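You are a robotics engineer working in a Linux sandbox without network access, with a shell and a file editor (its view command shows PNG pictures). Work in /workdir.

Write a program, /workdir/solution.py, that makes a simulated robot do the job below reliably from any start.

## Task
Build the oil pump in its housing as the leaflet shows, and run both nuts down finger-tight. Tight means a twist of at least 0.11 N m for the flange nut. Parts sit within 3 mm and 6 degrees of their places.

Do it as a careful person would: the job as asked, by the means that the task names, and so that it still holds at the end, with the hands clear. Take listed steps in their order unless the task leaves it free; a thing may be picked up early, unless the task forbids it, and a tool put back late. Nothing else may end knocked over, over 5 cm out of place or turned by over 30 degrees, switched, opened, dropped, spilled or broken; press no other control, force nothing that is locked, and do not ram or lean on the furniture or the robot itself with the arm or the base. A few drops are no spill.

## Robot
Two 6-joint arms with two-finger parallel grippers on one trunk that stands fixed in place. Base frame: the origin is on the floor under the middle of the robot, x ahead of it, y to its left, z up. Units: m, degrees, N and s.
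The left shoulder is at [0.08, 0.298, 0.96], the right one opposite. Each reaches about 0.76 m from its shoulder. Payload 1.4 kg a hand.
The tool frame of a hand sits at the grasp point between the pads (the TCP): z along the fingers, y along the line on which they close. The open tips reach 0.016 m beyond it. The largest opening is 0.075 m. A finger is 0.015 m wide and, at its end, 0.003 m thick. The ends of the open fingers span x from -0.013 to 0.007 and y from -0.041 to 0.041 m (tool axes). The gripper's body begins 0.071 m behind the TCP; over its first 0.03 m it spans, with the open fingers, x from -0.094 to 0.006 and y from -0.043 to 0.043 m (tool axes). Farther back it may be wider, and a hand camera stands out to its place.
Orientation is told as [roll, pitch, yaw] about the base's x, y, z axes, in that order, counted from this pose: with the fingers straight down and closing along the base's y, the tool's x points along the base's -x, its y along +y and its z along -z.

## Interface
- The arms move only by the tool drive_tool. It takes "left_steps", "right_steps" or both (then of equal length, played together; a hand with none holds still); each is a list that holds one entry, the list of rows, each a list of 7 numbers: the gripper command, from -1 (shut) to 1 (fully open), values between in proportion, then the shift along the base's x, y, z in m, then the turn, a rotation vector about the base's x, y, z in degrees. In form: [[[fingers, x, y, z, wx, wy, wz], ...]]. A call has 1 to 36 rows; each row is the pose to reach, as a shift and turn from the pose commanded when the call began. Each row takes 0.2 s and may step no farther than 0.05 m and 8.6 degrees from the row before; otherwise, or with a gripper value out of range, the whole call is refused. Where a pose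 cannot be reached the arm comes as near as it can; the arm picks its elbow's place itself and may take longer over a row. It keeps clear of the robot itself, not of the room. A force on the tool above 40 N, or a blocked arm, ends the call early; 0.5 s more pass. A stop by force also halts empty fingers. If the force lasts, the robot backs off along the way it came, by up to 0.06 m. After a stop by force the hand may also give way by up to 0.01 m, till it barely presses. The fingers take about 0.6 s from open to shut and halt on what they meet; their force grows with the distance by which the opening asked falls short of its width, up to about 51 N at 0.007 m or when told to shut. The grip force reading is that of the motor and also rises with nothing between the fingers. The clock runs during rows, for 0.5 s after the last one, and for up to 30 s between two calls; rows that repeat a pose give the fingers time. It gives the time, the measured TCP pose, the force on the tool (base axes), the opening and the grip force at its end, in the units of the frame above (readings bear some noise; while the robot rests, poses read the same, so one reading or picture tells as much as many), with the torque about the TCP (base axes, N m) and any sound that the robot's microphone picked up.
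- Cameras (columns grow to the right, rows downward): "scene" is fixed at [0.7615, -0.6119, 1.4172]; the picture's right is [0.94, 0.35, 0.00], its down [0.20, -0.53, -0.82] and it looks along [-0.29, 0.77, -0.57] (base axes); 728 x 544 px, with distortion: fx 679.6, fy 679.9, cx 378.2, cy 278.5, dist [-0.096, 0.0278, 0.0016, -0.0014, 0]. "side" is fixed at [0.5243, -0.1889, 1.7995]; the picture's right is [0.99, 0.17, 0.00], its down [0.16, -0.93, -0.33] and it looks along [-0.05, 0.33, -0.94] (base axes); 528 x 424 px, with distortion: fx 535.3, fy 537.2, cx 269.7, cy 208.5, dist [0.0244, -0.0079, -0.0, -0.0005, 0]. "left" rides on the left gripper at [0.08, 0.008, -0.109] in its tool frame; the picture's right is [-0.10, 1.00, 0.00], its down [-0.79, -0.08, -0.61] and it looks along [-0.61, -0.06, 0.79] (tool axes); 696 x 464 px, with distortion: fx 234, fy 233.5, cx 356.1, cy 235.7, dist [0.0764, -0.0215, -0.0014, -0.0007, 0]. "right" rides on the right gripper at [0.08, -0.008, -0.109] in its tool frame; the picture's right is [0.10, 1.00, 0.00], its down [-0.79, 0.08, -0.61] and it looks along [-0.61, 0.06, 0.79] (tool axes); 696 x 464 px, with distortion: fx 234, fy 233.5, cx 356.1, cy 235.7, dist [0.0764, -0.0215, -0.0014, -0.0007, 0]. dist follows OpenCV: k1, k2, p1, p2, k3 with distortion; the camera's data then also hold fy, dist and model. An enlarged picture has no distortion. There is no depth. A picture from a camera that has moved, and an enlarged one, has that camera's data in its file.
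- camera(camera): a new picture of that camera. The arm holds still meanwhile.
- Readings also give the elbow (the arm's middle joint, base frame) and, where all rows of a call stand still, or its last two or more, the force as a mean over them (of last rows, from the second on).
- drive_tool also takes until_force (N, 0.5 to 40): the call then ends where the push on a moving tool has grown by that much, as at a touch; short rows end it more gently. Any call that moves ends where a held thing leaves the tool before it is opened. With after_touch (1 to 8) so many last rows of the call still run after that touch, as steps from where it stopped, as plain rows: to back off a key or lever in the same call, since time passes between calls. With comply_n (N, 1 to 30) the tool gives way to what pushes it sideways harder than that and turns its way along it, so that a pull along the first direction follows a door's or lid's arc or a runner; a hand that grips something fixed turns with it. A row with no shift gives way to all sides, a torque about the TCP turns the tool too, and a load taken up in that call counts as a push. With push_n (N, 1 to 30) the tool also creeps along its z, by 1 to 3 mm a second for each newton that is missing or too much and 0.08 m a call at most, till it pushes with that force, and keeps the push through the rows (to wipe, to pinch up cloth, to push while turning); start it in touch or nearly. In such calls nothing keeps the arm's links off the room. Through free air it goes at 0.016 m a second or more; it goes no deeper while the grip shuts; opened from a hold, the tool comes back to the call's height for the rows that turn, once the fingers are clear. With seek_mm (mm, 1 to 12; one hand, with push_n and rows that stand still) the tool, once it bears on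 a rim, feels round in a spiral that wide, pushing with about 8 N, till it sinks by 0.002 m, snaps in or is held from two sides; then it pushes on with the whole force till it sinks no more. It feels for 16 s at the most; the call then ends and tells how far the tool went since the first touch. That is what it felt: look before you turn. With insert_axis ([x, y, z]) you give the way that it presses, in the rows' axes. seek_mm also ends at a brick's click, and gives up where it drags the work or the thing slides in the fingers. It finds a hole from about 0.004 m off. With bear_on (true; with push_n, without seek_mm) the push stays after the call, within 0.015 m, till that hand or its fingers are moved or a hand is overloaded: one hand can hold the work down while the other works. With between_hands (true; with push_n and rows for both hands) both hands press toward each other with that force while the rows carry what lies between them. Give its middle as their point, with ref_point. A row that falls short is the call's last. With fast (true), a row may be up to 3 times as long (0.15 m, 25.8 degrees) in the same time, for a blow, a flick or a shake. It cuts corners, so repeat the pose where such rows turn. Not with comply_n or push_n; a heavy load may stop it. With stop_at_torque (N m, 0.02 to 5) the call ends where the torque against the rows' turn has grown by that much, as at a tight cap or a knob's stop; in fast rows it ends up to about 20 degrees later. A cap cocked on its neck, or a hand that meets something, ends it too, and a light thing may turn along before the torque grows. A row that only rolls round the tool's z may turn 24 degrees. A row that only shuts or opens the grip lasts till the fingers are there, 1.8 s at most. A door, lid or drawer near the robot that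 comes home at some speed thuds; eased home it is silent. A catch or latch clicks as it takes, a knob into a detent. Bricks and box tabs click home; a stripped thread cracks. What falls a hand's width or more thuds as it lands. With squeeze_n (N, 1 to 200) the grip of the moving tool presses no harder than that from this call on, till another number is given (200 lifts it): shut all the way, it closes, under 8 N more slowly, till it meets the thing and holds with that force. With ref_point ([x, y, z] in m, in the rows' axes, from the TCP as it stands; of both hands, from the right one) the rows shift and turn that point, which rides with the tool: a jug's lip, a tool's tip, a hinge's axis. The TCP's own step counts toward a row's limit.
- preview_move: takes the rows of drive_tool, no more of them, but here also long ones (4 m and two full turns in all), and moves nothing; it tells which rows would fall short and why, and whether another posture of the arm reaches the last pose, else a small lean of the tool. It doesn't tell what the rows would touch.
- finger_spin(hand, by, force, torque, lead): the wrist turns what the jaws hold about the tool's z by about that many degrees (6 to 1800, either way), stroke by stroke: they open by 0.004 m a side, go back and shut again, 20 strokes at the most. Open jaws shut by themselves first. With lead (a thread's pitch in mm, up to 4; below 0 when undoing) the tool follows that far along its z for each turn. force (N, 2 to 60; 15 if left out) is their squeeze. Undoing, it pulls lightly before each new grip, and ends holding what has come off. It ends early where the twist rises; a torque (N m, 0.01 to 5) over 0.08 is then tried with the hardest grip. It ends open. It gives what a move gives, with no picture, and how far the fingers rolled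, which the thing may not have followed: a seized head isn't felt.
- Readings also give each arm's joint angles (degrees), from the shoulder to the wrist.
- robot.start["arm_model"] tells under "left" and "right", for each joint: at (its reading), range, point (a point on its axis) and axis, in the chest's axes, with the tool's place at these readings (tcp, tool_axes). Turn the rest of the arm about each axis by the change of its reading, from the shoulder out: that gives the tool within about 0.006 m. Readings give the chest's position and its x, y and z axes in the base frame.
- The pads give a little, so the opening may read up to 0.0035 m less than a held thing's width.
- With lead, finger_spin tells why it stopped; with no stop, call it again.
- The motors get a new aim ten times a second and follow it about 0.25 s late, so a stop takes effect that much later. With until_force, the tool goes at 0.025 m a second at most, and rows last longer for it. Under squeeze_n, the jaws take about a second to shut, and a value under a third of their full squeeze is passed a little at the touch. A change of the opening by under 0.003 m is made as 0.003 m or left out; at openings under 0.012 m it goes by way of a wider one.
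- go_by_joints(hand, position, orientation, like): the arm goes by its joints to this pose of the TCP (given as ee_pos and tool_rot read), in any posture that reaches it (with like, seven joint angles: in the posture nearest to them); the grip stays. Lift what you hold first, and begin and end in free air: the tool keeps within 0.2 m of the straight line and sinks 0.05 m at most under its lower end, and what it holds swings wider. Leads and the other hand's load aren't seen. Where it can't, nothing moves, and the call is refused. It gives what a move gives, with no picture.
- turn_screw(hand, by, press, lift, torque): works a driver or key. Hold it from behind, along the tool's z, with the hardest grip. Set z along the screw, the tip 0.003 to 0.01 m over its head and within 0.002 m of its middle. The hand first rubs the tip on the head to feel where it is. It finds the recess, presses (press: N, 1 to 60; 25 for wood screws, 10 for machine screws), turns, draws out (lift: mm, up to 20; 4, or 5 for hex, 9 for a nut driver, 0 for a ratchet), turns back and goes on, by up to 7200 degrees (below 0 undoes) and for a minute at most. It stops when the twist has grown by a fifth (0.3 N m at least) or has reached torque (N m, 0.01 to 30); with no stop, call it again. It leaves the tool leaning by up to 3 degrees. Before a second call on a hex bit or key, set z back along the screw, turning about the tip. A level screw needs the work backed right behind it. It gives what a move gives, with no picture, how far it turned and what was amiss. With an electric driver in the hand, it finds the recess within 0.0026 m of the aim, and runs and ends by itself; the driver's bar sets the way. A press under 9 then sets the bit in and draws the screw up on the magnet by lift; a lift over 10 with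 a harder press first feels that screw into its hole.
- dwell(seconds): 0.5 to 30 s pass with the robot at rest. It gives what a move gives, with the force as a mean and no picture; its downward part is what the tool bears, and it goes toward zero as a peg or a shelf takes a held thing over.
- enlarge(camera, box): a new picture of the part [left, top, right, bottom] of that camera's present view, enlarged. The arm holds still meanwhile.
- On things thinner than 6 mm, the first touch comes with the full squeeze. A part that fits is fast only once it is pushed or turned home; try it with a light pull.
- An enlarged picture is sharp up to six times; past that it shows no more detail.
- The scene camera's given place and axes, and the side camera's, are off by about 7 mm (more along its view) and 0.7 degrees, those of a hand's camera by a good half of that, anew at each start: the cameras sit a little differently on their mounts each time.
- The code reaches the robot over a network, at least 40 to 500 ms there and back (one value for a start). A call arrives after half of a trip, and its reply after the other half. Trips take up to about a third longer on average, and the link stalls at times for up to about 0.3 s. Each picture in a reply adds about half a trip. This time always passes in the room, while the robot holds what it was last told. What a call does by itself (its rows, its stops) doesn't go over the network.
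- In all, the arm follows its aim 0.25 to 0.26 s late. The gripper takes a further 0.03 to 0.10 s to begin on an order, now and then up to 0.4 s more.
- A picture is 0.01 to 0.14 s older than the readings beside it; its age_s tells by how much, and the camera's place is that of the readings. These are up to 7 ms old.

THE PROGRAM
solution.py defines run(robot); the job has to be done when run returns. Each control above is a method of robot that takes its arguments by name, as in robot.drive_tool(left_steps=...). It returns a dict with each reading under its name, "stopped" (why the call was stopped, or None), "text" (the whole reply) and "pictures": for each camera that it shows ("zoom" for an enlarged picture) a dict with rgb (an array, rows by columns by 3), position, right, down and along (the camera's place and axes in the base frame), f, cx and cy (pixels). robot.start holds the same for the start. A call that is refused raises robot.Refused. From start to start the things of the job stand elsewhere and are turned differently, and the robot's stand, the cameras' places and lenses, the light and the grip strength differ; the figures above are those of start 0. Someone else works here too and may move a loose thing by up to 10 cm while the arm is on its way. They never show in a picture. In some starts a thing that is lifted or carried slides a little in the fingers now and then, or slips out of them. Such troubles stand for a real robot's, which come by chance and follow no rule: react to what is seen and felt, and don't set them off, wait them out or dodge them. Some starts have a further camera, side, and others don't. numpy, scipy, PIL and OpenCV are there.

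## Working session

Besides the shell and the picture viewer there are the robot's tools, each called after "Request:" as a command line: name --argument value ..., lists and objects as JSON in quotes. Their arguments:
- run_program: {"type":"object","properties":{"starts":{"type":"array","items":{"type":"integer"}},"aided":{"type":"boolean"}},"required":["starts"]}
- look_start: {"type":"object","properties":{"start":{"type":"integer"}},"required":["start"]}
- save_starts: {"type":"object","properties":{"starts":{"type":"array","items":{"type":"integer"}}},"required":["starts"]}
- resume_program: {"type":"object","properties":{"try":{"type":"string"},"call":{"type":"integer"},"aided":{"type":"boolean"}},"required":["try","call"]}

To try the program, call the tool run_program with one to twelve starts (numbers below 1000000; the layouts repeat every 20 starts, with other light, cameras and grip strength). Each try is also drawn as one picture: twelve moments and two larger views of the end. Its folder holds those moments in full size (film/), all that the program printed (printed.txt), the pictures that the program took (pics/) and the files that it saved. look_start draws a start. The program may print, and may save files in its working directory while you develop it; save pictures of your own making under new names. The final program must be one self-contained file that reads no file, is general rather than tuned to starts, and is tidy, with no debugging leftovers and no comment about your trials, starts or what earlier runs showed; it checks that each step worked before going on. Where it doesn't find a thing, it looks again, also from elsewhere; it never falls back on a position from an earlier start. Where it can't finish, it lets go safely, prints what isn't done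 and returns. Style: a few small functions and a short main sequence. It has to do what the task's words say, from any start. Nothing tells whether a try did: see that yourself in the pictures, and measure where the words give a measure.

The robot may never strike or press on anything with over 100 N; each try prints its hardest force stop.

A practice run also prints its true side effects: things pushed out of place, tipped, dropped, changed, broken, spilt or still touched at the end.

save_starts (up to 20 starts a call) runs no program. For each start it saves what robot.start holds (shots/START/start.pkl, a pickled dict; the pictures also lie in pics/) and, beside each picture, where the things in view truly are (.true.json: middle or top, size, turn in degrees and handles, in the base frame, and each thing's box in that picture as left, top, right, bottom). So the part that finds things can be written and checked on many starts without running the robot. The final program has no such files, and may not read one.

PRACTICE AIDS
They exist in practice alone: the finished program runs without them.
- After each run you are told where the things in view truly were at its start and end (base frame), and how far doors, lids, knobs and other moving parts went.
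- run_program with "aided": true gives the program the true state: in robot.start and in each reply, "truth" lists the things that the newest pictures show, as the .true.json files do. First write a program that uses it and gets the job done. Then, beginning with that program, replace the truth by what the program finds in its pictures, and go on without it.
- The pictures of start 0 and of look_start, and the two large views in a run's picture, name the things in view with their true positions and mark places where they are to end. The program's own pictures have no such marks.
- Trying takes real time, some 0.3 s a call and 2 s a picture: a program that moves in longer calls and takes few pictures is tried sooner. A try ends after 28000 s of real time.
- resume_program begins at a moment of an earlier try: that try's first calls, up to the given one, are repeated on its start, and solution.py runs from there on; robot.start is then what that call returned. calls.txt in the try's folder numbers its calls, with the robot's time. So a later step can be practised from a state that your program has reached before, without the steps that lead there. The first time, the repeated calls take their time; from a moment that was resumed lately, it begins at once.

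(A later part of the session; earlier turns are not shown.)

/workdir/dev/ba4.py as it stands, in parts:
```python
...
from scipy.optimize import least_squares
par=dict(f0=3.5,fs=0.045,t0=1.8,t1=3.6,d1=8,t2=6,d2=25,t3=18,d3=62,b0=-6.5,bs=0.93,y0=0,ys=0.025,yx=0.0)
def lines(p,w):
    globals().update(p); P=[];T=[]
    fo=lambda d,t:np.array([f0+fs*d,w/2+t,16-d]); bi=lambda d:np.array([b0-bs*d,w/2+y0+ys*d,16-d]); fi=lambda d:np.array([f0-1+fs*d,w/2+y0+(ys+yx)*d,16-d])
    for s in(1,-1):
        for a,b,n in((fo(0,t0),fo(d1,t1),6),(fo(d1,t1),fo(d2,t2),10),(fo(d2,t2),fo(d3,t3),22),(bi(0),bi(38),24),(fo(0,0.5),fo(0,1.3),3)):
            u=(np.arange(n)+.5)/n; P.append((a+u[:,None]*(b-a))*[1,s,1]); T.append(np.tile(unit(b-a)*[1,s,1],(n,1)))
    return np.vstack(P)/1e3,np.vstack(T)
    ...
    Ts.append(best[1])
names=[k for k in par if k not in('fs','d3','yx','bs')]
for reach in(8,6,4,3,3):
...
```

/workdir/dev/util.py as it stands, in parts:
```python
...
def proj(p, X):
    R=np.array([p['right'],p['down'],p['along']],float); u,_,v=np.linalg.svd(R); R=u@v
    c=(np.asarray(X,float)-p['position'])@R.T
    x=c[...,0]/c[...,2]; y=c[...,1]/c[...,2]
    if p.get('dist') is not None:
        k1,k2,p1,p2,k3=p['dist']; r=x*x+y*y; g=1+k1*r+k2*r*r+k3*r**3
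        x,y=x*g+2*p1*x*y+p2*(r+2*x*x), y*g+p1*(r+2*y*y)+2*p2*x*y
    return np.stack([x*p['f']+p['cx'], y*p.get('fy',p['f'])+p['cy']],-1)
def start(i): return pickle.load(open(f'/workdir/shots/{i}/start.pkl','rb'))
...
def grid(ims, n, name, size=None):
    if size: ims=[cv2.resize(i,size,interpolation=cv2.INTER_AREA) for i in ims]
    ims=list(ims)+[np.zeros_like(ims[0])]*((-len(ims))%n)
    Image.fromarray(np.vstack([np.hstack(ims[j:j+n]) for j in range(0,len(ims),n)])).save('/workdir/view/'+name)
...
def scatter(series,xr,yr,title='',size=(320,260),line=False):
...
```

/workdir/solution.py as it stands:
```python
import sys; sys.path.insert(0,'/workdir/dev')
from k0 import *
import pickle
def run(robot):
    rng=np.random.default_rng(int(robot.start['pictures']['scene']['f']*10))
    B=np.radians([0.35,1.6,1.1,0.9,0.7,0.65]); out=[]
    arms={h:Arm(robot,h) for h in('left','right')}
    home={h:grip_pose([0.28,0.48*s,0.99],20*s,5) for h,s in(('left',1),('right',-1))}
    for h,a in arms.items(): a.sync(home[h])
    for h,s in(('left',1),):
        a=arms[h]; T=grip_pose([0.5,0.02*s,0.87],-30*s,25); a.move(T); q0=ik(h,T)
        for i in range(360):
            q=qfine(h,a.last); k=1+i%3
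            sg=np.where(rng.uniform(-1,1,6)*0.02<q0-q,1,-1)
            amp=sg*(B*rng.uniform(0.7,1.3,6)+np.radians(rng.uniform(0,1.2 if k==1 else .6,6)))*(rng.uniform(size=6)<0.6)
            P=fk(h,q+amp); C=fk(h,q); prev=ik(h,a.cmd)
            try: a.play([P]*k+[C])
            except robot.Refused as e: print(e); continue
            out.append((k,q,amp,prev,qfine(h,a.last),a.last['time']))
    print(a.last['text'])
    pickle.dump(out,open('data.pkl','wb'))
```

View /workdir/view/a.png

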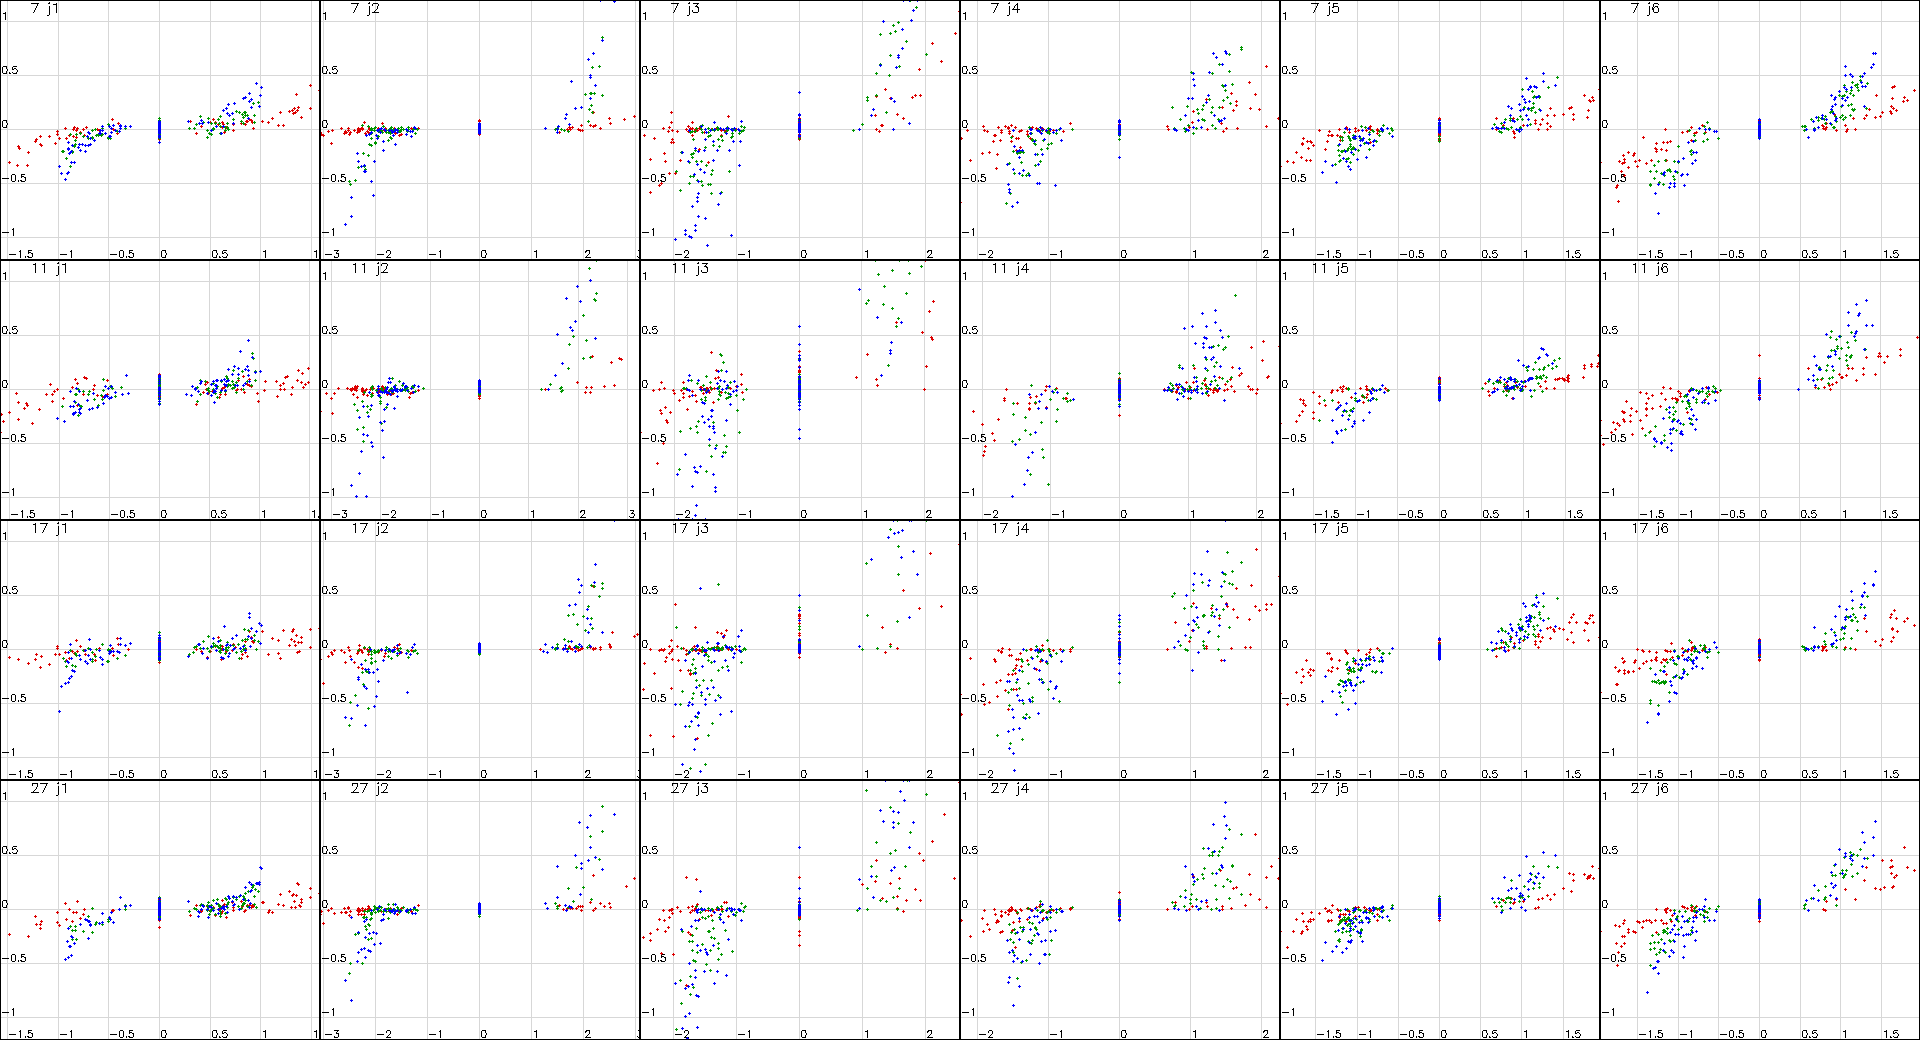

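```bash
cd /workdir/dev; cat > t2.py <<'E'
from util import *
np.set_printoptions(precision=3,suppress=True,linewidth=200)
ims=[]
for st in(7,11,17,27):
    D=pickle.load(open(f'../runs/008_start{st}/data.pkl','rb'))
    k=np.array([d[0] for d in D]); A=np.degrees([d[2] for d in D]); dq=np.degrees([d[4]-d[1] for d in D]); i=np.arange(len(k))
    t=np.diff([d[5] for d in D]); print('dt',[ (np.median(t[k[1:]==n]).round(2),t[k[1:]==n].max().round(2)) for n in(1,2,3)])
    for j in range(6):
        z=(A[:,j]==0)&(i>1); X=np.c_[A,np.roll(dq[:,j],1),np.roll(A[:,j],1),np.ones(len(k))]
        c=np.linalg.lstsq(X[z],dq[z,j],rcond=None)[0]; print(st,j+1,dq[z,j].std().round(3),(dq[z,j]-X[z]@c).std().round(3),c)
        mv=(abs(dq[:,j])>0.1)&(k==3)&(A[:,j]!=0); st_=(abs(dq[:,j])<0.06)&(k==3)
        ims.append(scatter([(i[z],dq[z,j]*5),(i[mv],(A-dq)[mv,j]),(i[st_],A[st_,j])],(0,360),(-2.5,2.5),f'{st} j{j+1}'))
grid(ims,6,'a.png')
E
python t2.py
```

```text
dt [(np.float64(1.2), np.float64(1.5)), (np.float64(1.5), np.float64(1.7)), (np.float64(1.7), np.float64(1.9))]
7 1 0.045 0.032 [ 0.    -0.001  0.001  0.001 -0.002 -0.003  0.307 -0.005 -0.002]
7 2 0.021 0.019 [ 0.003  0.     0.     0.001 -0.003 -0.004  0.047 -0.005  0.003]
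7 3 0.046 0.044 [-0.     0.001  0.    -0.004 -0.004  0.001  0.02  -0.011  0.003]
7 4 0.031 0.03 [-0.001  0.003  0.002  0.    -0.003  0.003 -0.04   0.002  0.005]
7 5 0.033 0.031 [-0.001 -0.002 -0.002  0.001  0.    -0.005  0.086 -0.005 -0.001]
7 6 0.032 0.03 [ 0.005  0.002  0.001  0.001  0.001  0.     0.046 -0.003 -0.001]
dt [(np.float64(1.0), np.float64(1.3)), (np.float64(1.2), np.float64(1.4)), (np.float64(1.4), np.float64(1.7))]
11 1 0.052 0.047 [ 0.    -0.002  0.006  0.004 -0.007  0.     0.198  0.004  0.001]
11 2 0.026 0.024 [-0.002  0.    -0.004  0.004  0.001  0.007  0.039 -0.002  0.   ]
11 3 0.108 0.104 [-0.007 -0.004  0.     0.01   0.014 -0.001 -0.046 -0.014  0.009]
11 4 0.05 0.046 [ 0.007  0.005 -0.007  0.    -0.005  0.001 -0.106  0.008 -0.007]
11 5 0.04 0.038 [ 0.012 -0.001  0.003 -0.    -0.    -0.008  0.076 -0.011 -0.005]
11 6 0.042 0.04 [ 0.007 -0.001 -0.008 -0.009  0.003 -0.    -0.     0.004  0.004]
dt [(np.float64(1.3), np.float64(1.6)), (np.float64(1.5), np.float64(1.7)), (np.float64(1.7), np.float64(2.0))]
17 1 0.053 0.048 [ 0.    -0.003 -0.007 -0.    -0.01   0.001  0.098  0.016 -0.01 ]
17 2 0.02 0.018 [-0.002  0.    -0.     0.005  0.    -0.004  0.027 -0.005  0.001]
17 3 0.09 0.088 [-0.003 -0.004  0.    -0.002  0.004  0.    -0.008 -0.011  0.026]
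17 4 0.071 0.065 [-0.003  0.003  0.015 -0.     0.01   0.012 -0.014 -0.013  0.019]
17 5 0.036 0.031 [ 0.006 -0.001  0.006 -0.    -0.    -0.004  0.13  -0.013  0.003]
17 6 0.034 0.033 [ 0.011  0.002  0.002 -0.001  0.001 -0.     0.008  0.004  0.004]
dt [(np.float64(1.1), np.float64(1.4)), (np.float64(1.3), np.float64(1.6)), (np.float64(1.5), np.float64(1.8))]
27 1 0.049 0.037 [ 0.     0.005 -0.001 -0.001 -0.012  0.     0.23   0.013 -0.008]
27 2 0.021 0.02 [ 0.001 -0.    -0.001  0.002  0.001  0.002  0.036 -0.004  0.002]
27 3 0.075 0.069 [-0.003 -0.005 -0.    -0.004 -0.004  0.009 -0.082  0.01   0.008]
27 4 0.033 0.031 [-0.005  0.003  0.004  0.    -0.001  0.002 -0.052  0.007  0.004]
27 5 0.041 0.038 [ 0.008 -0.001  0.001  0.002  0.    -0.004  0.097 -0.008  0.005]
27 6 0.034 0.031 [ 0.007 -0.004  0.001  0.003 -0.002 -0.     0.003  0.011 -0.   ]
```

View /workdir/view/a.png

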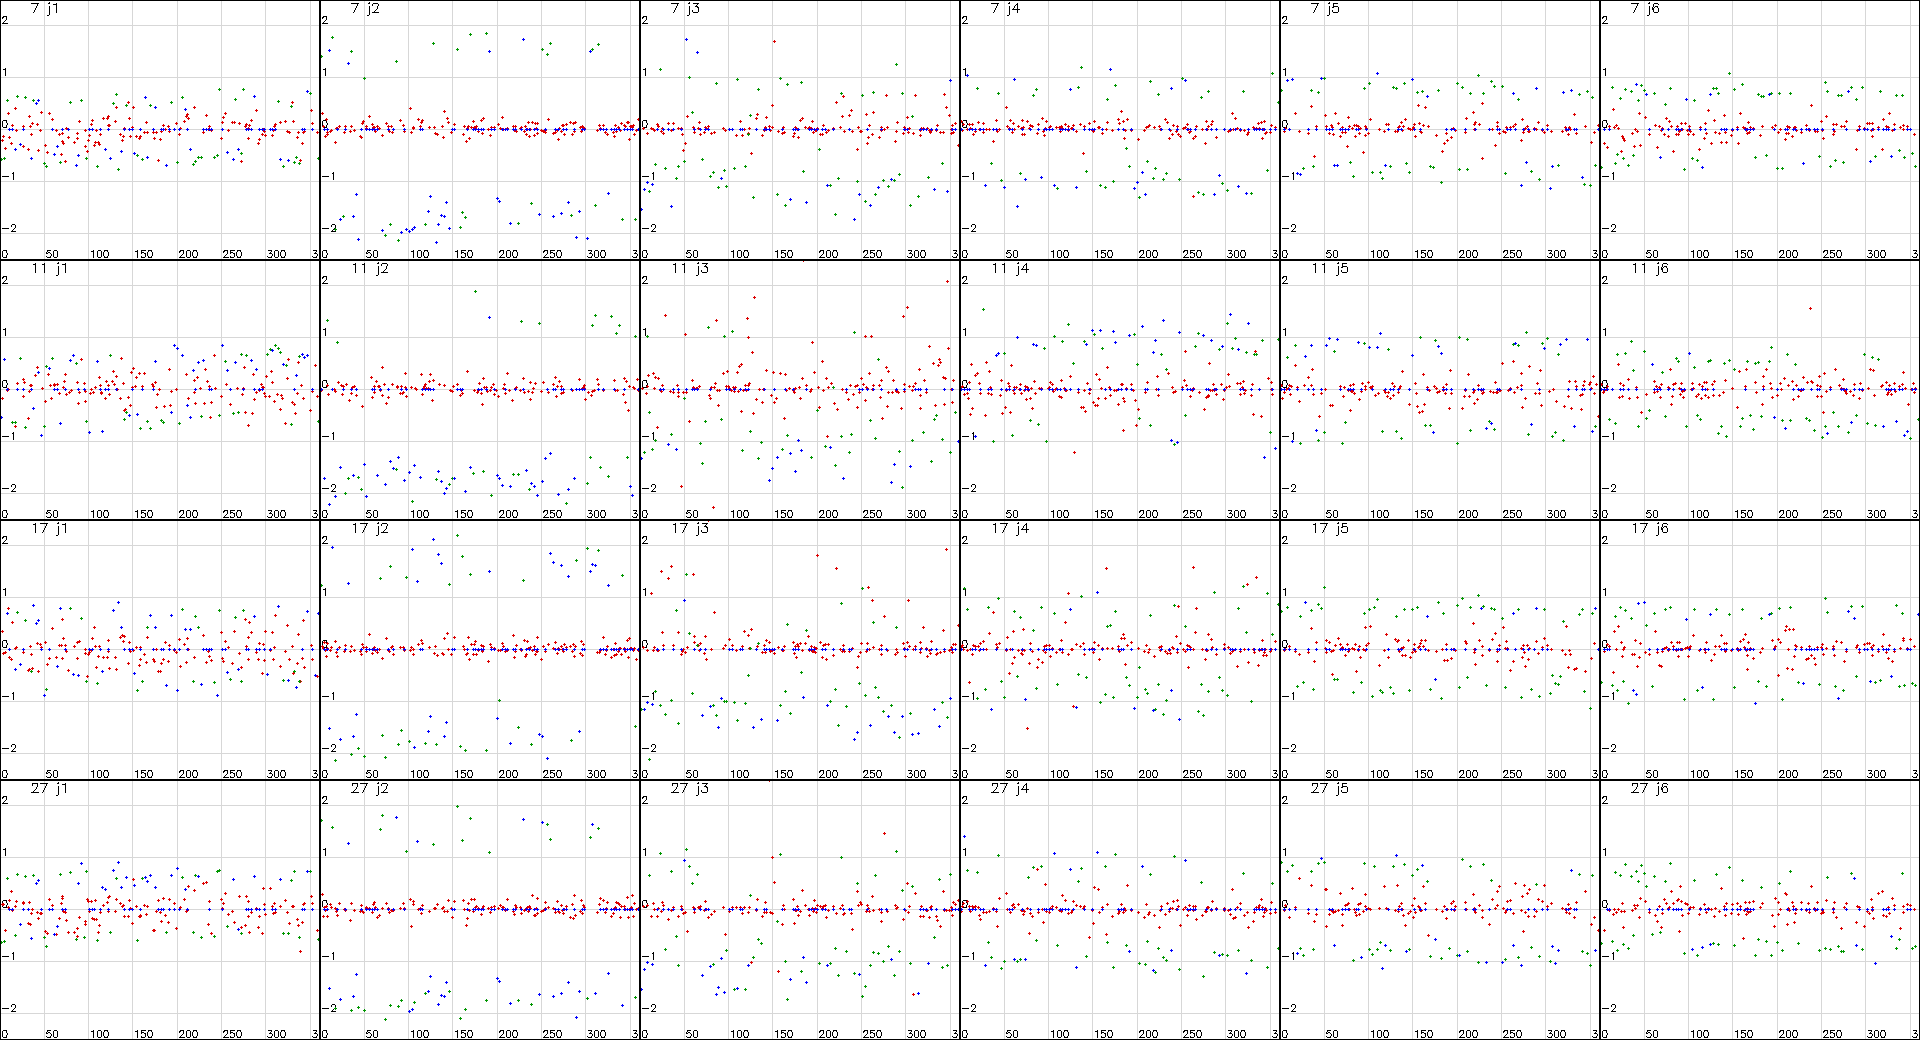

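```bash
mkdir -p /workdir/src; cd /workdir/src; cat > a_geometry.py <<'E'
"""Builds the oil pump: outer rotor, inner rotor, plunger, spring, cover, then both nuts.

Everything is measured against the pump's jig by fitting edge models to pictures. The same
sightings calibrate the soft arms, which are then nudged through their friction to each place.
Lengths are in metres and angles in radians; only the shape tables are in millimetres.
"""
import itertools
from dataclasses import dataclass

import cv2
import numpy as np
from scipy.spatial import ConvexHull, cKDTree
from scipy.spatial.transform import Rotation

MM, DEG = 0.001, np.pi / 180
X, Y, Z = 0, 1, 2
SAME = np.eye(4)
inv, norm = np.linalg.inv, np.linalg.norm


class Trouble(Exception):
    """A step did not work out."""


# ---------------------------------------------------------------- geometry

def shift(x=0.0, y=0.0, z=0.0):
    pose = np.eye(4)
    pose[:3, 3] = x, y, z
    return pose


def turn(axis, angle):
    """Rotation about a coordinate axis as a pose; an array of angles gives an array of poses."""
    pose = np.tile(SAME, np.shape(angle) + (1, 1))
    i, j = (axis + 1) % 3, (axis + 2) % 3
    pose[..., i, i] = pose[..., j, j] = np.cos(angle)
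    pose[..., j, i], pose[..., i, j] = np.sin(angle), -np.sin(angle)
    return pose


def raised(pose, height):
    return shift(z=height) @ pose


def twist(step):
    """The pose for a shift and a rotation vector."""
    pose = shift(*step[:3])
    pose[:3, :3] = Rotation.from_rotvec(step[3:]).as_matrix()
    return pose


def untwist(pose):
    return np.r_[pose[:3, 3], Rotation.from_matrix(pose[:3, :3]).as_rotvec()]


def gap(start, end):
    """Shift and rotation vector from one pose to another, in base axes."""
    return np.r_[end[:3, 3] - start[:3, 3], untwist(end @ inv(start))[3:]]


def adjoint(pose):
    """Carries small twists from the pose's own frame into its parent's."""
    axes = pose[:3, :3]
    return np.block([[axes, np.cross(pose[:3, 3], axes.T).T], [np.zeros((3, 3)), axes]])


def spread(across, up, tilt, yaw):
    """Covariance of a pose, from standard deviations in millimetres and degrees."""
    return np.diag(np.square([across * MM, across * MM, up * MM, tilt * DEG, tilt * DEG, yaw * DEG]))


def moved(pose, points):
    return points @ np.swapaxes(pose[..., :3, :3], -1, -2) + pose[..., None, :3, 3]


def unit(vectors):
    return vectors / (norm(vectors, axis=-1, keepdims=True) + 1e-12)


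def wrapped(angle, period=2 * np.pi):
    return (angle + period / 2) % period - period / 2


def heading(vector):
    return np.arctan2(vector[1], vector[0])


# ---------------------------------------------------------------- shapes (millimetres)

def ring(radius, x=0.0, y=0.0, corners=60, phase=0.0):
    angles = np.arange(corners) * 2 * np.pi / corners + phase * DEG
    return np.c_[x + radius * np.cos(angles), y + radius * np.sin(angles)]


def rectangle(half_x, half_y):
    return np.array([[1.0, -1], [1, 1], [-1, 1], [-1, -1]]) * [half_x, half_y]


def belt(*circles):
    """The outline of a belt laid anticlockwise round circles given as (radius, x, y)."""
    circles = np.array(circles, float)
    steps = np.roll(circles, -1, 0) - circles
    leave = heading(steps.T[1:]) - np.arccos(-steps[:, 0] / norm(steps[:, 1:], axis=1))
    arcs = [a + np.linspace(0, (b - a) % (2 * np.pi), 14) for a, b in zip(np.roll(leave, 1), leave)]
    return np.vstack([c[1:] + c[0] * np.c_[np.cos(arc), np.sin(arc)] for c, arc in zip(circles, arcs)])


def carved(centres, radius, limit):
    """What is left of a disc of radius `limit` when circles are cut out of its rim."""
    rays = ring(1, corners=240)
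    along = rays @ centres.T
    chord = along ** 2 - (centres ** 2).sum(1) + radius ** 2
    hits = np.where((chord > 0) & (along > 0), along - np.sqrt(abs(chord)), limit)
    return rays * np.minimum(hits.min(1), limit)[:, None]


def walk(outline, count):
    """Evenly spaced points on an outline, with their tangents."""
    steps = np.roll(outline, -1, 0) - outline
    marks = np.r_[0, np.cumsum(norm(steps, axis=1))]
    at = (np.arange(count) + 0.5) * marks[-1] / count
    i = np.searchsorted(marks, at) - 1
    return outline[i] + unit(steps)[i] * (at - marks[i])[:, None], unit(steps)[i]


def layers(outline, *heights):
    return np.vstack([np.c_[outline, np.full(len(outline), z)] for z in heights])


def perimeter(outline):
    return norm(np.roll(outline, -1, 0) - outline, axis=1).sum()


class Body:
    """A solid of upright prisms (outline, bottom, top, flags, samples round the outline).

    Flags: t, b and s if its top rim, bottom rim and sides show as edges; h for a hole;
    m for a mere marking.
    """
    CELL = 0.5

    def __init__(self, *prisms):
        self.prisms = prisms
        rims, skin = [], []
        for outline, bottom, top, flags, count in prisms:
            points, tangents = walk(outline, count)
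            for flag, z, facing in ('t', top, 1), ('b', bottom, -1):
                if flag in flags:
                    facing *= not set('hm') & set(flags)
                    rims.append(np.c_[layers(points, z) * MM, layers(tangents, 0), np.full(count, facing)])
            if 'm' not in flags:
                heights = np.linspace(bottom, top, int((top - bottom) / 4) + 2)
                skin.append(layers(walk(outline, int(perimeter(outline) / 3))[0], *heights))
        self.rims, self.skin = np.vstack(rims), np.vstack(skin) * MM
        self.low, self.high = self.skin.min(0) / MM - 2, self.skin.max(0) / MM + 2
        self.solid = np.zeros(((self.high - self.low) / self.CELL).astype(int)[::-1] + 2, bool)
        for outline, bottom, top, flags, _ in prisms:
            mask = np.zeros(self.solid.shape[1:], np.uint8)
            cv2.fillPoly(mask, [np.round((outline - self.low[:2]) / self.CELL * 16).astype(np.int32)], 1, shift=4)
            a, b = (round((z - self.low[Z]) / self.CELL) for z in (bottom, top))
            if 'h' in flags:
                self.solid[a:b + 1] &= mask == 0
            elif 'm' not in flags:
                self.solid[a:b] |= cv2.erode(mask, np.ones((3, 3))) > 0

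    def edges(self, eye):
        """Points and tangents on the rims that face the eye and on the sides' silhouettes."""
        points, tangents, facing = self.rims[:, :3], self.rims[:, 3:6], self.rims[:, 6]
        sight = eye - points
        shown = (facing == 0) | (sight[:, Z] * facing > 0) | (np.cross(sight, tangents)[:, Z] > 0)
        points, tangents = [points[shown]], [tangents[shown]]
        for outline, bottom, top, flags, count in self.prisms:
            if 's' in flags:
                steps, sight = np.roll(outline, -1, 0) - outline, eye[:2] / MM - outline
                front = sight[:, X] * steps[:, Y] > sight[:, Y] * steps[:, X]
                count = max(2, int((top - bottom) * count / perimeter(outline)))
                heights = bottom + (top - bottom) * (np.arange(count) + 0.5) / count
                points.append(layers(outline[front != np.roll(front, 1)], *heights) * MM)
                tangents.append(np.tile([0, 0, 1.0], (len(points[-1]), 1)))
        return np.vstack(points), np.vstack(tangents)

    def hides(self, points, eye):
        points, eye = points / MM, eye / MM
        rays = unit(eye - points) + 1e-9
        a, b = (self.low - points) / rays, (self.high - points) / rays
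        enter = np.maximum(np.minimum(a, b).max(1), 1.0)
        leave = np.minimum(np.maximum(a, b).min(1), norm(eye - points, axis=1))
        hit = leave > enter
        along = enter[hit, None] + (leave - enter)[hit, None] * np.linspace(0, 1, 50) ** 1.3
        cell = ((points[hit, None] + along[..., None] * rays[hit, None] - self.low) / self.CELL + 0.5).astype(int)
        hit[hit] = self.solid[cell[..., Z], cell[..., Y], cell[..., X]].any(1)
        return hit


class Block:
    """A convex solid, given by its corners."""

    def __init__(self, corners):
        self.faces = ConvexHull(np.array(corners) * MM).equations

    def hides(self, points, eye):
        outside = points @ self.faces[:, :3].T + self.faces[:, 3]
        rate = (eye - points) @ self.faces[:, :3].T + 1e-12
        crossing = -outside / rate
        return np.where(rate < 0, crossing, 0).max(1) < np.where(rate > 0, crossing, 1).min(1)


class Wire:
    """Bare straight edges, given as (from, to, samples)."""

    def __init__(self, *lines):
        self.points = np.vstack([np.linspace(a, b, 2 * n + 1)[1::2] for a, b, n in lines]) * MM
        self.tangents = np.vstack([np.tile(unit(np.subtract(b, a)), (n, 1)) for a, b, n in lines])

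    def edges(self, eye):
        return self.points, self.tangents

    def hides(self, points, eye):
        return np.zeros(len(points), bool)


def placed(pose, things):
    """Things are lists of (shape, pose); this moves them all."""
    return [(shape, pose @ at) for shape, at in things]


E
cat > b_parts.py <<'E'
# ---------------------------------------------------------------- the pump

BENCH_HEIGHT = 0.74
PLATE, DECK, FLOOR, STUD_TOP = 8.0, 44.5, 24.5, 65.5
STUDS, BORE, SHAFT = ((47, 17), (-47, -17)), (-40, 20), (3.5, 0)
CASING = belt((35, 0, 0), (12, *STUDS[0]), (35, 0, 0), (14, *BORE), (12, *STUDS[1]))
ROLLING = ring(21, corners=720) + ring(3.5, corners=720)[np.arange(720) * 5 % 720]

JIG = Body(
    (rectangle(84.75, 57.45), 0, PLATE, 't', 110), (CASING, PLATE, DECK, 'ts', 130),
    (rectangle(10, 10) + (8, -39), 14, 34, '', 4),
    (ring(26.25), FLOOR, DECK - 1.28, 'htb', 50), (ring(27.35), DECK - 1, DECK, 'ht', 60),
    (ring(7.2, *BORE), 10, DECK - 1.28, 'ht', 20), (ring(8.28, *BORE), DECK - 1, DECK, 'ht', 24),
    (ring(6.15, *SHAFT), 15, FLOOR - 0.6, 'ht', 16), (ring(6.7, *SHAFT), FLOOR - 1, FLOOR, 'ht', 16),
    *[(ring(3.9, *at), DECK, STUD_TOP - 1, 's', 14) for at in STUDS],
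    *[(ring(3.0, *at), 0, STUD_TOP, 'mt', 12) for at in STUDS],
    *[(ring(7.92, *at), PLATE, 9.5, 't', 16) for at in rectangle(75, 48)],
    *[(ring(5.8, *at, 6, 30), PLATE, 14, '', 12) for at in rectangle(75, 48)])
HOLDER = Body((rectangle(25, 25), 0, 15, 'tbs', 80), (ring(6.5), 5, 15, 'ht', 20))
OUTER_ROTOR = Body(
    (ring(26), 0.8, 19.3, 'tbs', 70), (ring(25.5), 19.3, 19.8, 't', 70),
    (carved(ring(21.15, corners=5, phase=36), 8.2, 20.4), 0, 19.8, 'htb', 110))
INNER_ROTOR = Body(
    (carved(ROLLING, 8.4, 20), 7.8, 27.6, 'tbs', 80), (ring(6), 27.6, 57.4, 'ts', 24),
    (ring(5.45, corners=6), 57.4, 67.8, 'ts', 24), (ring(6), 1.6, 7.8, 'bs', 24))
PLUNGER = Body(
    (ring(6.95), 0.8, 7.5, 'tbs', 40), (ring(6.95), 12.5, 19.25, 'tbs', 40), (ring(6.2), 0, 20.1, 't', 40))
SPRING = Body((ring(6.25), 0.7, 21.3, 'tbs', 40))
COVER = Body(
    (CASING, 0, 7.05, 'tbs', 130), (ring(10.5, *BORE), 7.05, 11.6, 'tbs', 24),
    (ring(12.95, *SHAFT), 7.05, 23.5, 'tbs', 36), (ring(12.45, *SHAFT), 7.05, 24, 't', 36),
    (ring(6.6, *SHAFT), 0, 24, 'ht', 24), *[(ring(4.67, *at), 0, 7.05, 'ht', 18) for at in STUDS])
NUT = Body(
    (ring(8.6), 0, 0.87, 'tb', 40), (ring(7.53, corners=6, phase=30), 2.5, 11, 'ts', 48),
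    (ring(3.8), 0, 11, 'ht', 24))


E
cat > c_vision.py <<'E'
# ---------------------------------------------------------------- pictures

class View:
    """A picture with its lens and the best known pose of its camera."""

    def __init__(self, picture):
        self.rgb = picture['rgb']
        self.size = np.array(self.rgb.shape[1::-1])
        self.focal = np.array([picture['f'], picture.get('fy', picture['f'])])
        self.centre = np.array([picture['cx'], picture['cy']])
        self.dist = picture.get('dist')
        u, _, v = np.linalg.svd(np.array([picture['right'], picture['down'], picture['along']]).T)
        self.pose = shift(*picture['position'])
        self.pose[:3, :3] = u @ v
        self.cache = {}

    def lens(self, points):
        """Pixels of points given in the camera's frame."""
        depth = np.maximum(points[..., Z], MM)
        x, y = points[..., X] / depth, points[..., Y] / depth
        if self.dist is not None:
            k1, k2, p1, p2, _ = self.dist
            r2 = np.minimum(x * x + y * y, 3.3)
            gain = 1 + k1 * r2 + k2 * r2 * r2 + 2 * (p1 * np.clip(y, -2, 2) + p2 * np.clip(x, -2, 2))
            x, y = x * gain + p2 * r2, y * gain + p1 * r2
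        return np.stack([x, y], -1) * self.focal + self.centre

    def project(self, points):
        return self.lens(moved(inv(self.pose), points))

    def frames(self, pixels):
        return ((pixels > 3) & (pixels < self.size - 4)).all(-1)

    def shows(self, points, blockers):
        shown = self.frames(self.project(points))
        for shape, pose in blockers:
            back = inv(pose)
            shown[shown] = ~shape.hides(moved(back, points[shown]), (back @ self.pose)[:3, 3])
        return shown

    def pixels_per_metre(self, pose):
        return self.focal[0] / max((inv(self.pose) @ pose)[Z, 3], 0.03)

    def outline(self, things, blockers):
        """The visible edge points of things, with their pixels and their normals in the picture."""
        points, ahead = [], []
        for shape, pose in things:
            at, tangents = shape.edges((inv(pose) @ self.pose)[:3, 3])
            points.append(moved(pose, at))
            ahead.append(moved(pose, at + tangents * 0.1 * MM))
        points, ahead = np.vstack(points), np.vstack(ahead)
        shown = self.shows(points, [*things, *blockers])
        pixels = self.project(points[shown])
        return points[shown], pixels, unit(self.project(ahead[shown]) - pixels)[:, ::-1] * [1, -1]

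    def edges_across(self, pixels, normals, reach):
        """Offsets and weights of the picture's edges along each normal."""
        blur = 0.8 if reach < 8 else 1.3
        if blur not in self.cache:
            self.cache[blur] = cv2.GaussianBlur(self.rgb.astype(np.float32), (0, 0), blur)
        steps, profile = np.arange(-reach - 2, reach + 3), 0
        for aside in -1.5, 0, 1.5:
            at = (pixels + aside * normals[:, ::-1] * [1, -1])[:, None] + steps[:, None] * normals[:, None]
            profile += cv2.remap(self.cache[blur], at.astype(np.float32), None, cv2.INTER_LINEAR,
                                 borderMode=cv2.BORDER_REPLICATE) / 3
        slope = norm(profile[:, 2:] - profile[:, :-2], axis=-1)
        a, b, c = slope[:, :-2], slope[:, 1:-1], slope[:, 2:]
        peak = (b > a) & (b >= c) & (b > 5)
        offsets = steps[2:-2] + np.where(peak, 0.5 * (a - c) / np.minimum(a - 2 * b + c, -1e-6), 0)
        return offsets, peak * b * b / (b * b + 15 ** 2)

    def edge_maps(self, scale):
        """Edge strength in eight directions, in a picture shrunk by `scale`."""
        if scale not in self.cache:
            small = cv2.resize(self.rgb, None, fx=1 / scale, fy=1 / scale, interpolation=cv2.INTER_AREA)
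            small = cv2.GaussianBlur(small.astype(np.float32), (0, 0), 0.8)
            dx, dy = cv2.Sobel(small, -1, 1, 0) / 8, cv2.Sobel(small, -1, 0, 1) / 8
            xx, yy, xy = (dx * dx).sum(-1), (dy * dy).sum(-1), (dx * dy).sum(-1)
            self.cache[scale] = np.array([
                cv2.GaussianBlur(((xx - yy) * c + 2 * xy * s) / (xx + yy + 60), (0, 0), 0.8)
                for c, s in ring(1, corners=8)], np.float32)
        return self.cache[scale]

    def slide(self, things, blockers, reach):
        """Slides the outline over the picture: (score, shift square to the view) of its best place."""
        _, pixels, normals = self.outline(things, blockers)
        if len(pixels) < 12:
            return 0.0, np.zeros(3)
        density = self.pixels_per_metre(things[0][1])
        scale = int(np.clip(np.ptp(pixels, axis=0).max() / 50, 1, 6))
        half = int(min(reach * density, 300) / scale) + 1
        maps = np.pad(self.edge_maps(scale), ((0, 0), (half, half + 2), (half, half + 2)))
        cells = np.round((pixels + 0.5) / scale - 0.5).astype(int)
        ways = np.round(heading(normals.T) * 8 / np.pi).astype(int) % 8
        score = sum(maps[w, y:y + 2 * half + 1, x:x + 2 * half + 1] for (x, y), w in zip(cells, ways))
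        best = np.array(np.unravel_index(score.argmax(), score.shape)[::-1]) - half
        return score.max() / (len(pixels) + 10), self.pose[:3, :2] @ best * scale / density


@dataclass
class Fit:
    pose: np.ndarray
    cov: np.ndarray
    shares: list

    @property
    def quality(self):
        """The share of the model's visible edges that the pictures confirm."""
        return float(np.mean(self.shares)) if self.shares else 0.0


def fit_edges(views, things, pose, cov, blockers=(), reaches=(14, 8, 5, 3, 3), prior=None):
    """Refines the pose of things until their edges lie on those in the views.

    `cov` tells how far it may be from the prior pose, in base axes about its own origin.
    """
    prior, stiffness = pose if prior is None else prior, inv(cov)
    for reach in reaches:
        found = []
        for view in views:
            points, pixels, normals = view.outline(placed(pose, things), blockers)
            if len(points) >= 12:
                found.append((view, moved(inv(pose), points), pixels, normals,
                              *view.edges_across(pixels, normals, reach)))
        for width in reach * np.array([0.6, 0.4, 0.25]):
            seen, pull, shares = np.eye(6), stiffness @ gap(pose, prior), []
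            for view, points, pixels, normals, offsets, weights in found:
                points = moved(pose, points)
                now = view.project(points)
                rate = ((view.project(points + 1e-5 * np.eye(3)[:, None]) - now) * normals).sum(-1).T / 1e-5
                rate = np.c_[rate, np.cross(points - pose[:3, 3], rate)]
                miss = offsets - ((now - pixels) * normals).sum(1)[:, None]
                weight = weights / (1 + (miss / width) ** 2) ** 2
                best = np.arange(len(points)), weight.argmax(1)
                miss, weight = miss[best], weight[best]
                seen += (rate.T * weight) @ rate / (2 * width) ** 2
                pull += rate.T @ (weight * miss) / (2 * width) ** 2
                close = np.clip(0.2 * MM * view.pixels_per_metre(pose), 1.0, 2.0)
                shares.append(np.mean(((abs(offsets - ((now - pixels) * normals).sum(1)[:, None]) < close)
                                       & (weights > 0)).any(1)))
            step = np.linalg.solve(seen + stiffness, pull)
            pose = shift(*pose[:3, 3]) @ twist(step) @ shift(*-pose[:3, 3]) @ pose
    return Fit(pose, inv(seen), shares)


E
cd ../dev; cat > build.py <<'E'
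import glob,sys
src=''.join(open(f).read() for f in sorted(glob.glob('/workdir/src/[a-z]_*.py'))).rstrip()+'\n'
open('/workdir/dev/core.py','w').write(src)
if 'final' in sys.argv: open('/workdir/solution.py','w').write(src)
E
python build.py; cat >> util.py <<'E'
def show(v,things,blockers=(),im=None,col=(255,0,0),k=1):
    im=cv2.resize(v.rgb,None,fx=k,fy=k,interpolation=cv2.INTER_CUBIC) if im is None else im; k=im.shape[0]/v.rgb.shape[0]
    for p in v.outline(things,blockers)[1]: cv2.circle(im,tuple(np.round(((p+.5)*k-.5)*16).astype(int)),14,col,-1,shift=4)
    return im
JY={3:-.13,4:-.13,9:-.13,10:-.13,6:-.08,16:-.08,12:.07,19:.07,7:.02,11:.02}
def jigtrue(i):
    from core import shift,turn
    i%=20
    return shift(0.53,0.2,0.74)@turn(2,-np.pi/4) if i==0 else shift(0.52,JY.get(i,-.03),0.74)@turn(2,-np.pi/2)
E
cat > t3.py <<'E'
from util import *; from core import *
import time
np.set_printoptions(precision=2,suppress=True,linewidth=200)
out={}
for i in range(40):
    s=start(i); J=jigtrue(i)
    for c in('scene','side'):
        v=View(s['pictures'][c]); t=time.time()
        sc,d=v.slide([(JIG,J)],(),0.06)
        f=fit_edges([v],[(JIG,SAME)],shift(*d)@J,spread(10,10,.7,.7),reaches=(5,3,3,2))
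        print(i,c,round(sc,2),round(f.quality,2),gap(J,f.pose)*1e3,round(time.time()-t,2))
        out[i,c]=(f.quality,J@inv(f.pose)@v.pose)
pickle.dump(out,open('reg.pkl','wb'))
E
python t3.py | head -44
```

```text
0 scene 0.46 0.84 [13.76 11.91 -5.48  0.49 -9.75 -1.82] 0.09
0 side 0.67 0.78 [ 5.15  5.03 -3.34  1.78 -2.9  -3.35] 0.13
1 scene 0.51 0.82 [ -0.31 -10.07  -5.83  -9.59  -5.     1.38] 0.08
1 side 0.61 0.82 [15.76  5.93 -6.67  2.6  -3.81  3.38] 0.12
2 scene 0.64 0.84 [-4.47  9.5   2.65  5.78 -0.1  -5.74] 0.19
2 side 0.71 0.83 [ 2.52 -4.03  6.76 -2.47  4.25 -1.59] 0.12
3 scene 0.56 0.84 [-5.92 -2.59 -0.81 -1.96  3.7   6.12] 0.07
3 side 0.59 0.82 [-3.3  -0.71 -4.32  3.02 -4.44 -1.12] 0.11
4 scene 0.66 0.88 [-8.05 -5.66  4.1  -5.74  2.42  3.14] 0.18
4 side 0.52 0.87 [-1.09  1.25  2.06  1.05  1.42 -1.58] 0.07
5 scene 0.58 0.85 [-4.39  8.46 -4.96  0.99 -2.29 -4.07] 0.08
5 side 0.61 0.82 [10.76  3.45  1.93  1.49 -4.69  2.39] 0.1
6 scene 0.5 0.86 [-11.12 -15.4   15.37  -9.44   7.43   1.34] 0.08
6 side 0.69 0.9 [ 8.55  3.27  0.85  3.02 -7.95 -6.59] 0.11
7 scene 0.57 0.85 [-5.29  3.51 -9.53  1.9  -1.47  1.49] 0.08
7 side 0.57 0.83 [ 6.17  0.7  -0.62  1.17 -3.37 -0.83] 0.11
8 scene 0.64 0.81 [-0.4  -7.52 12.38  7.34 -1.68  1.78] 0.17
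8 side 0.63 0.85 [-8.09 -7.28 -0.68 -0.05 -1.42  1.8 ] 0.12
9 scene 0.5 0.9 [14.24  2.95  2.88  8.47 -7.78 -8.77] 0.07
9 side 0.67 0.81 [-1.44  0.97 -3.06 -2.25 -1.5   2.9 ] 0.11
10 scene 0.57 0.89 [ 0.41  4.65 -7.95 -0.58 -3.53 -3.45] 0.08
10 side 0.66 0.87 [ 2.01  1.39 -2.28  2.08 -3.55 -0.21] 0.11
11 scene 0.66 0.85 [-4.3  -0.17  0.59 -0.89 -0.27  5.71] 0.18
11 side 0.62 0.84 [-9.07 -3.15  0.31  1.37  6.08 -2.87] 0.12
12 scene 0.54 0.92 [  7.24   7.69 -10.89   8.87  -8.07   3.43] 0.09
12 side 0.66 0.82 [ 5.23  2.95  5.14 -1.14 -1.37 -1.7 ] 0.11
13 scene 0.56 0.87 [ 5.89  3.61  3.47 -1.39 -7.21 -3.27] 0.08
13 side 0.48 0.9 [-4.6  -1.35  1.64  2.47  4.08  1.86] 0.06
14 scene 0.55 0.84 [-7.35 10.87 -0.53 -1.37  4.35  3.46] 0.08
14 side 0.64 0.79 [-4.84  8.31 -3.3   3.31 -0.26 -5.43] 0.1
15 scene 0.5 0.86 [ 12.71 -17.8   -1.37  -5.46  -0.34   2.56] 0.08
15 side 0.55 0.79 [-10.54   8.03   4.92   5.47  -1.16   1.12] 0.06
16 scene 0.53 0.85 [-8.34 -0.07  0.91  7.35  6.98  5.59] 0.07
16 side 0.67 0.87 [ 4.36 -0.64 -4.93  0.11 -1.93  4.7 ] 0.09
17 scene 0.53 0.93 [10.01  2.06 -9.26  9.02 -5.89  1.76] 0.05
17 side 0.63 0.8 [ 4.61 -3.64 -1.04  0.69 -3.24 -3.52] 0.07
18 scene 0.6 0.88 [-1.28 -7.39  5.68 -1.09  8.04 -4.79] 0.06
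18 side 0.65 0.82 [-0.24 -1.37  2.57  1.22 -4.83  1.53] 0.08
19 scene 0.65 0.88 [-13.02   5.7   -8.52   5.07  -3.12  -0.11] 0.12
19 side 0.63 0.79 [ 6.67  7.43 -1.87  1.71 -2.4  -2.2 ] 0.07
20 scene 0.5 0.87 [14.27  5.81 -7.12 -3.37 -2.44 -4.46] 0.05
20 side 0.68 0.87 [ 1.02  7.58 -4.47 -2.72  1.82  0.12] 0.07
21 scene 0.65 0.84 [ 1.02 10.49  4.41 -2.45 -8.58  2.87] 0.11
21 side 0.62 0.79 [ 5.33 10.78 -4.9   4.19 -3.62  4.14] 0.07
```

```bash
cd /workdir/dev; sed -e 's/par=dict(f0=3.5/par=dict(b1=-14,db=10,f0=3.5/' -e 's/bi=lambda d:np.array(\[b0-bs\*d/bi=lambda d:np.array([b0 if d==0 else b1-bs*(d-db)/' -e 's/(bi(0),bi(38),24)/(bi(0),bi(db),8),(bi(db),bi(38),18)/' -e "s/'yx','bs')/'yx','bs','db')/" ba4.py > ba5.py; python ba5.py | tail -14
```

```text
{'b1': -12.552, 'db': 10.0, 'f0': 5.477, 'fs': 0.045, 't0': 2.894, 't1': 3.853, 'd1': 4.656, 't2': 7.275, 'd2': 28.162, 't3': 19.438, 'd3': 62.0, 'b0': 0.485, 'bs': 0.93, 'y0': -0.421, 'ys': 0.052, 'yx': 0.0}
{'b1': -12.341, 'db': 10.0, 'f0': 5.36, 'fs': 0.045, 't0': 3.062, 't1': 3.836, 'd1': 3.92, 't2': 7.425, 'd2': 28.51, 't3': 19.69, 'd3': 62.0, 'b0': 1.886, 'bs': 0.93, 'y0': -0.531, 'ys': 0.055, 'yx': 0.0}
{'b1': -12.165, 'db': 10.0, 'f0': 5.304, 'fs': 0.045, 't0': 3.14, 't1': 3.81, 'd1': 3.435, 't2': 7.482, 'd2': 28.601, 't3': 19.804, 'd3': 62.0, 'b0': 2.934, 'bs': 0.93, 'y0': -0.6, 'ys': 0.056, 'yx': 0.0}
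{'b1': -12.063, 'db': 10.0, 'f0': 5.274, 'fs': 0.045, 't0': 3.18, 't1': 3.782, 'd1': 3.069, 't2': 7.508, 'd2': 28.63, 't3': 19.858, 'd3': 62.0, 'b0': 3.726, 'bs': 0.93, 'y0': -0.639, 'ys': 0.057, 'yx': 0.0}
[[-3.79  3.27  5.69 -2.95 -1.34 -3.64]
 [ 3.15 -0.86 -2.93 -2.39  0.61 -3.83]
 [-3.23  2.74  1.36  4.41  1.88 -7.44]
 [-5.43 -1.08  0.8  -2.27 -4.91 -8.5 ]] [[-3.54  3.24  4.52 -0.98  0.18 -0.25]
 [ 3.37 -0.84 -3.56 -0.86  3.64 -0.72]
 [-3.17  2.89  0.58  5.11  3.1  -2.41]
 [-4.94 -0.98  0.25 -0.48 -1.22 -1.02]] [ 0.02 -0.67 -0.14  0.73  1.56 -0.16] [3.53 2.35 3.88 3.11 2.49 2.17] [ 9.13  7.69 10.71  7.58  7.47  8.5 ]
[0.67 0.72 0.67 0.64 0.8  0.56 0.85 0.71 0.87 0.83 0.87 0.8  0.87 0.89 0.83 0.84 0.89 0.85 0.87 0.82 0.84 0.83 0.79 0.79 0.82 0.84 0.84 0.77 0.82 0.78 0.79 0.85 0.84 0.8  0.8  0.82 0.82 0.8  0.84
 0.86 0.84 0.75 0.87 0.77 0.82 0.72 0.73 0.88 0.82 0.86 0.84 0.9  0.84 0.83 0.9  0.8  0.87 0.77 0.85 0.83 0.79 0.87 0.75 0.83 0.89 0.85 0.88 0.83 0.84 0.75 0.82 0.81 0.75 0.81 0.84 0.82 0.88 0.72
 0.82 0.86 0.84 0.83 0.8  0.83]
```

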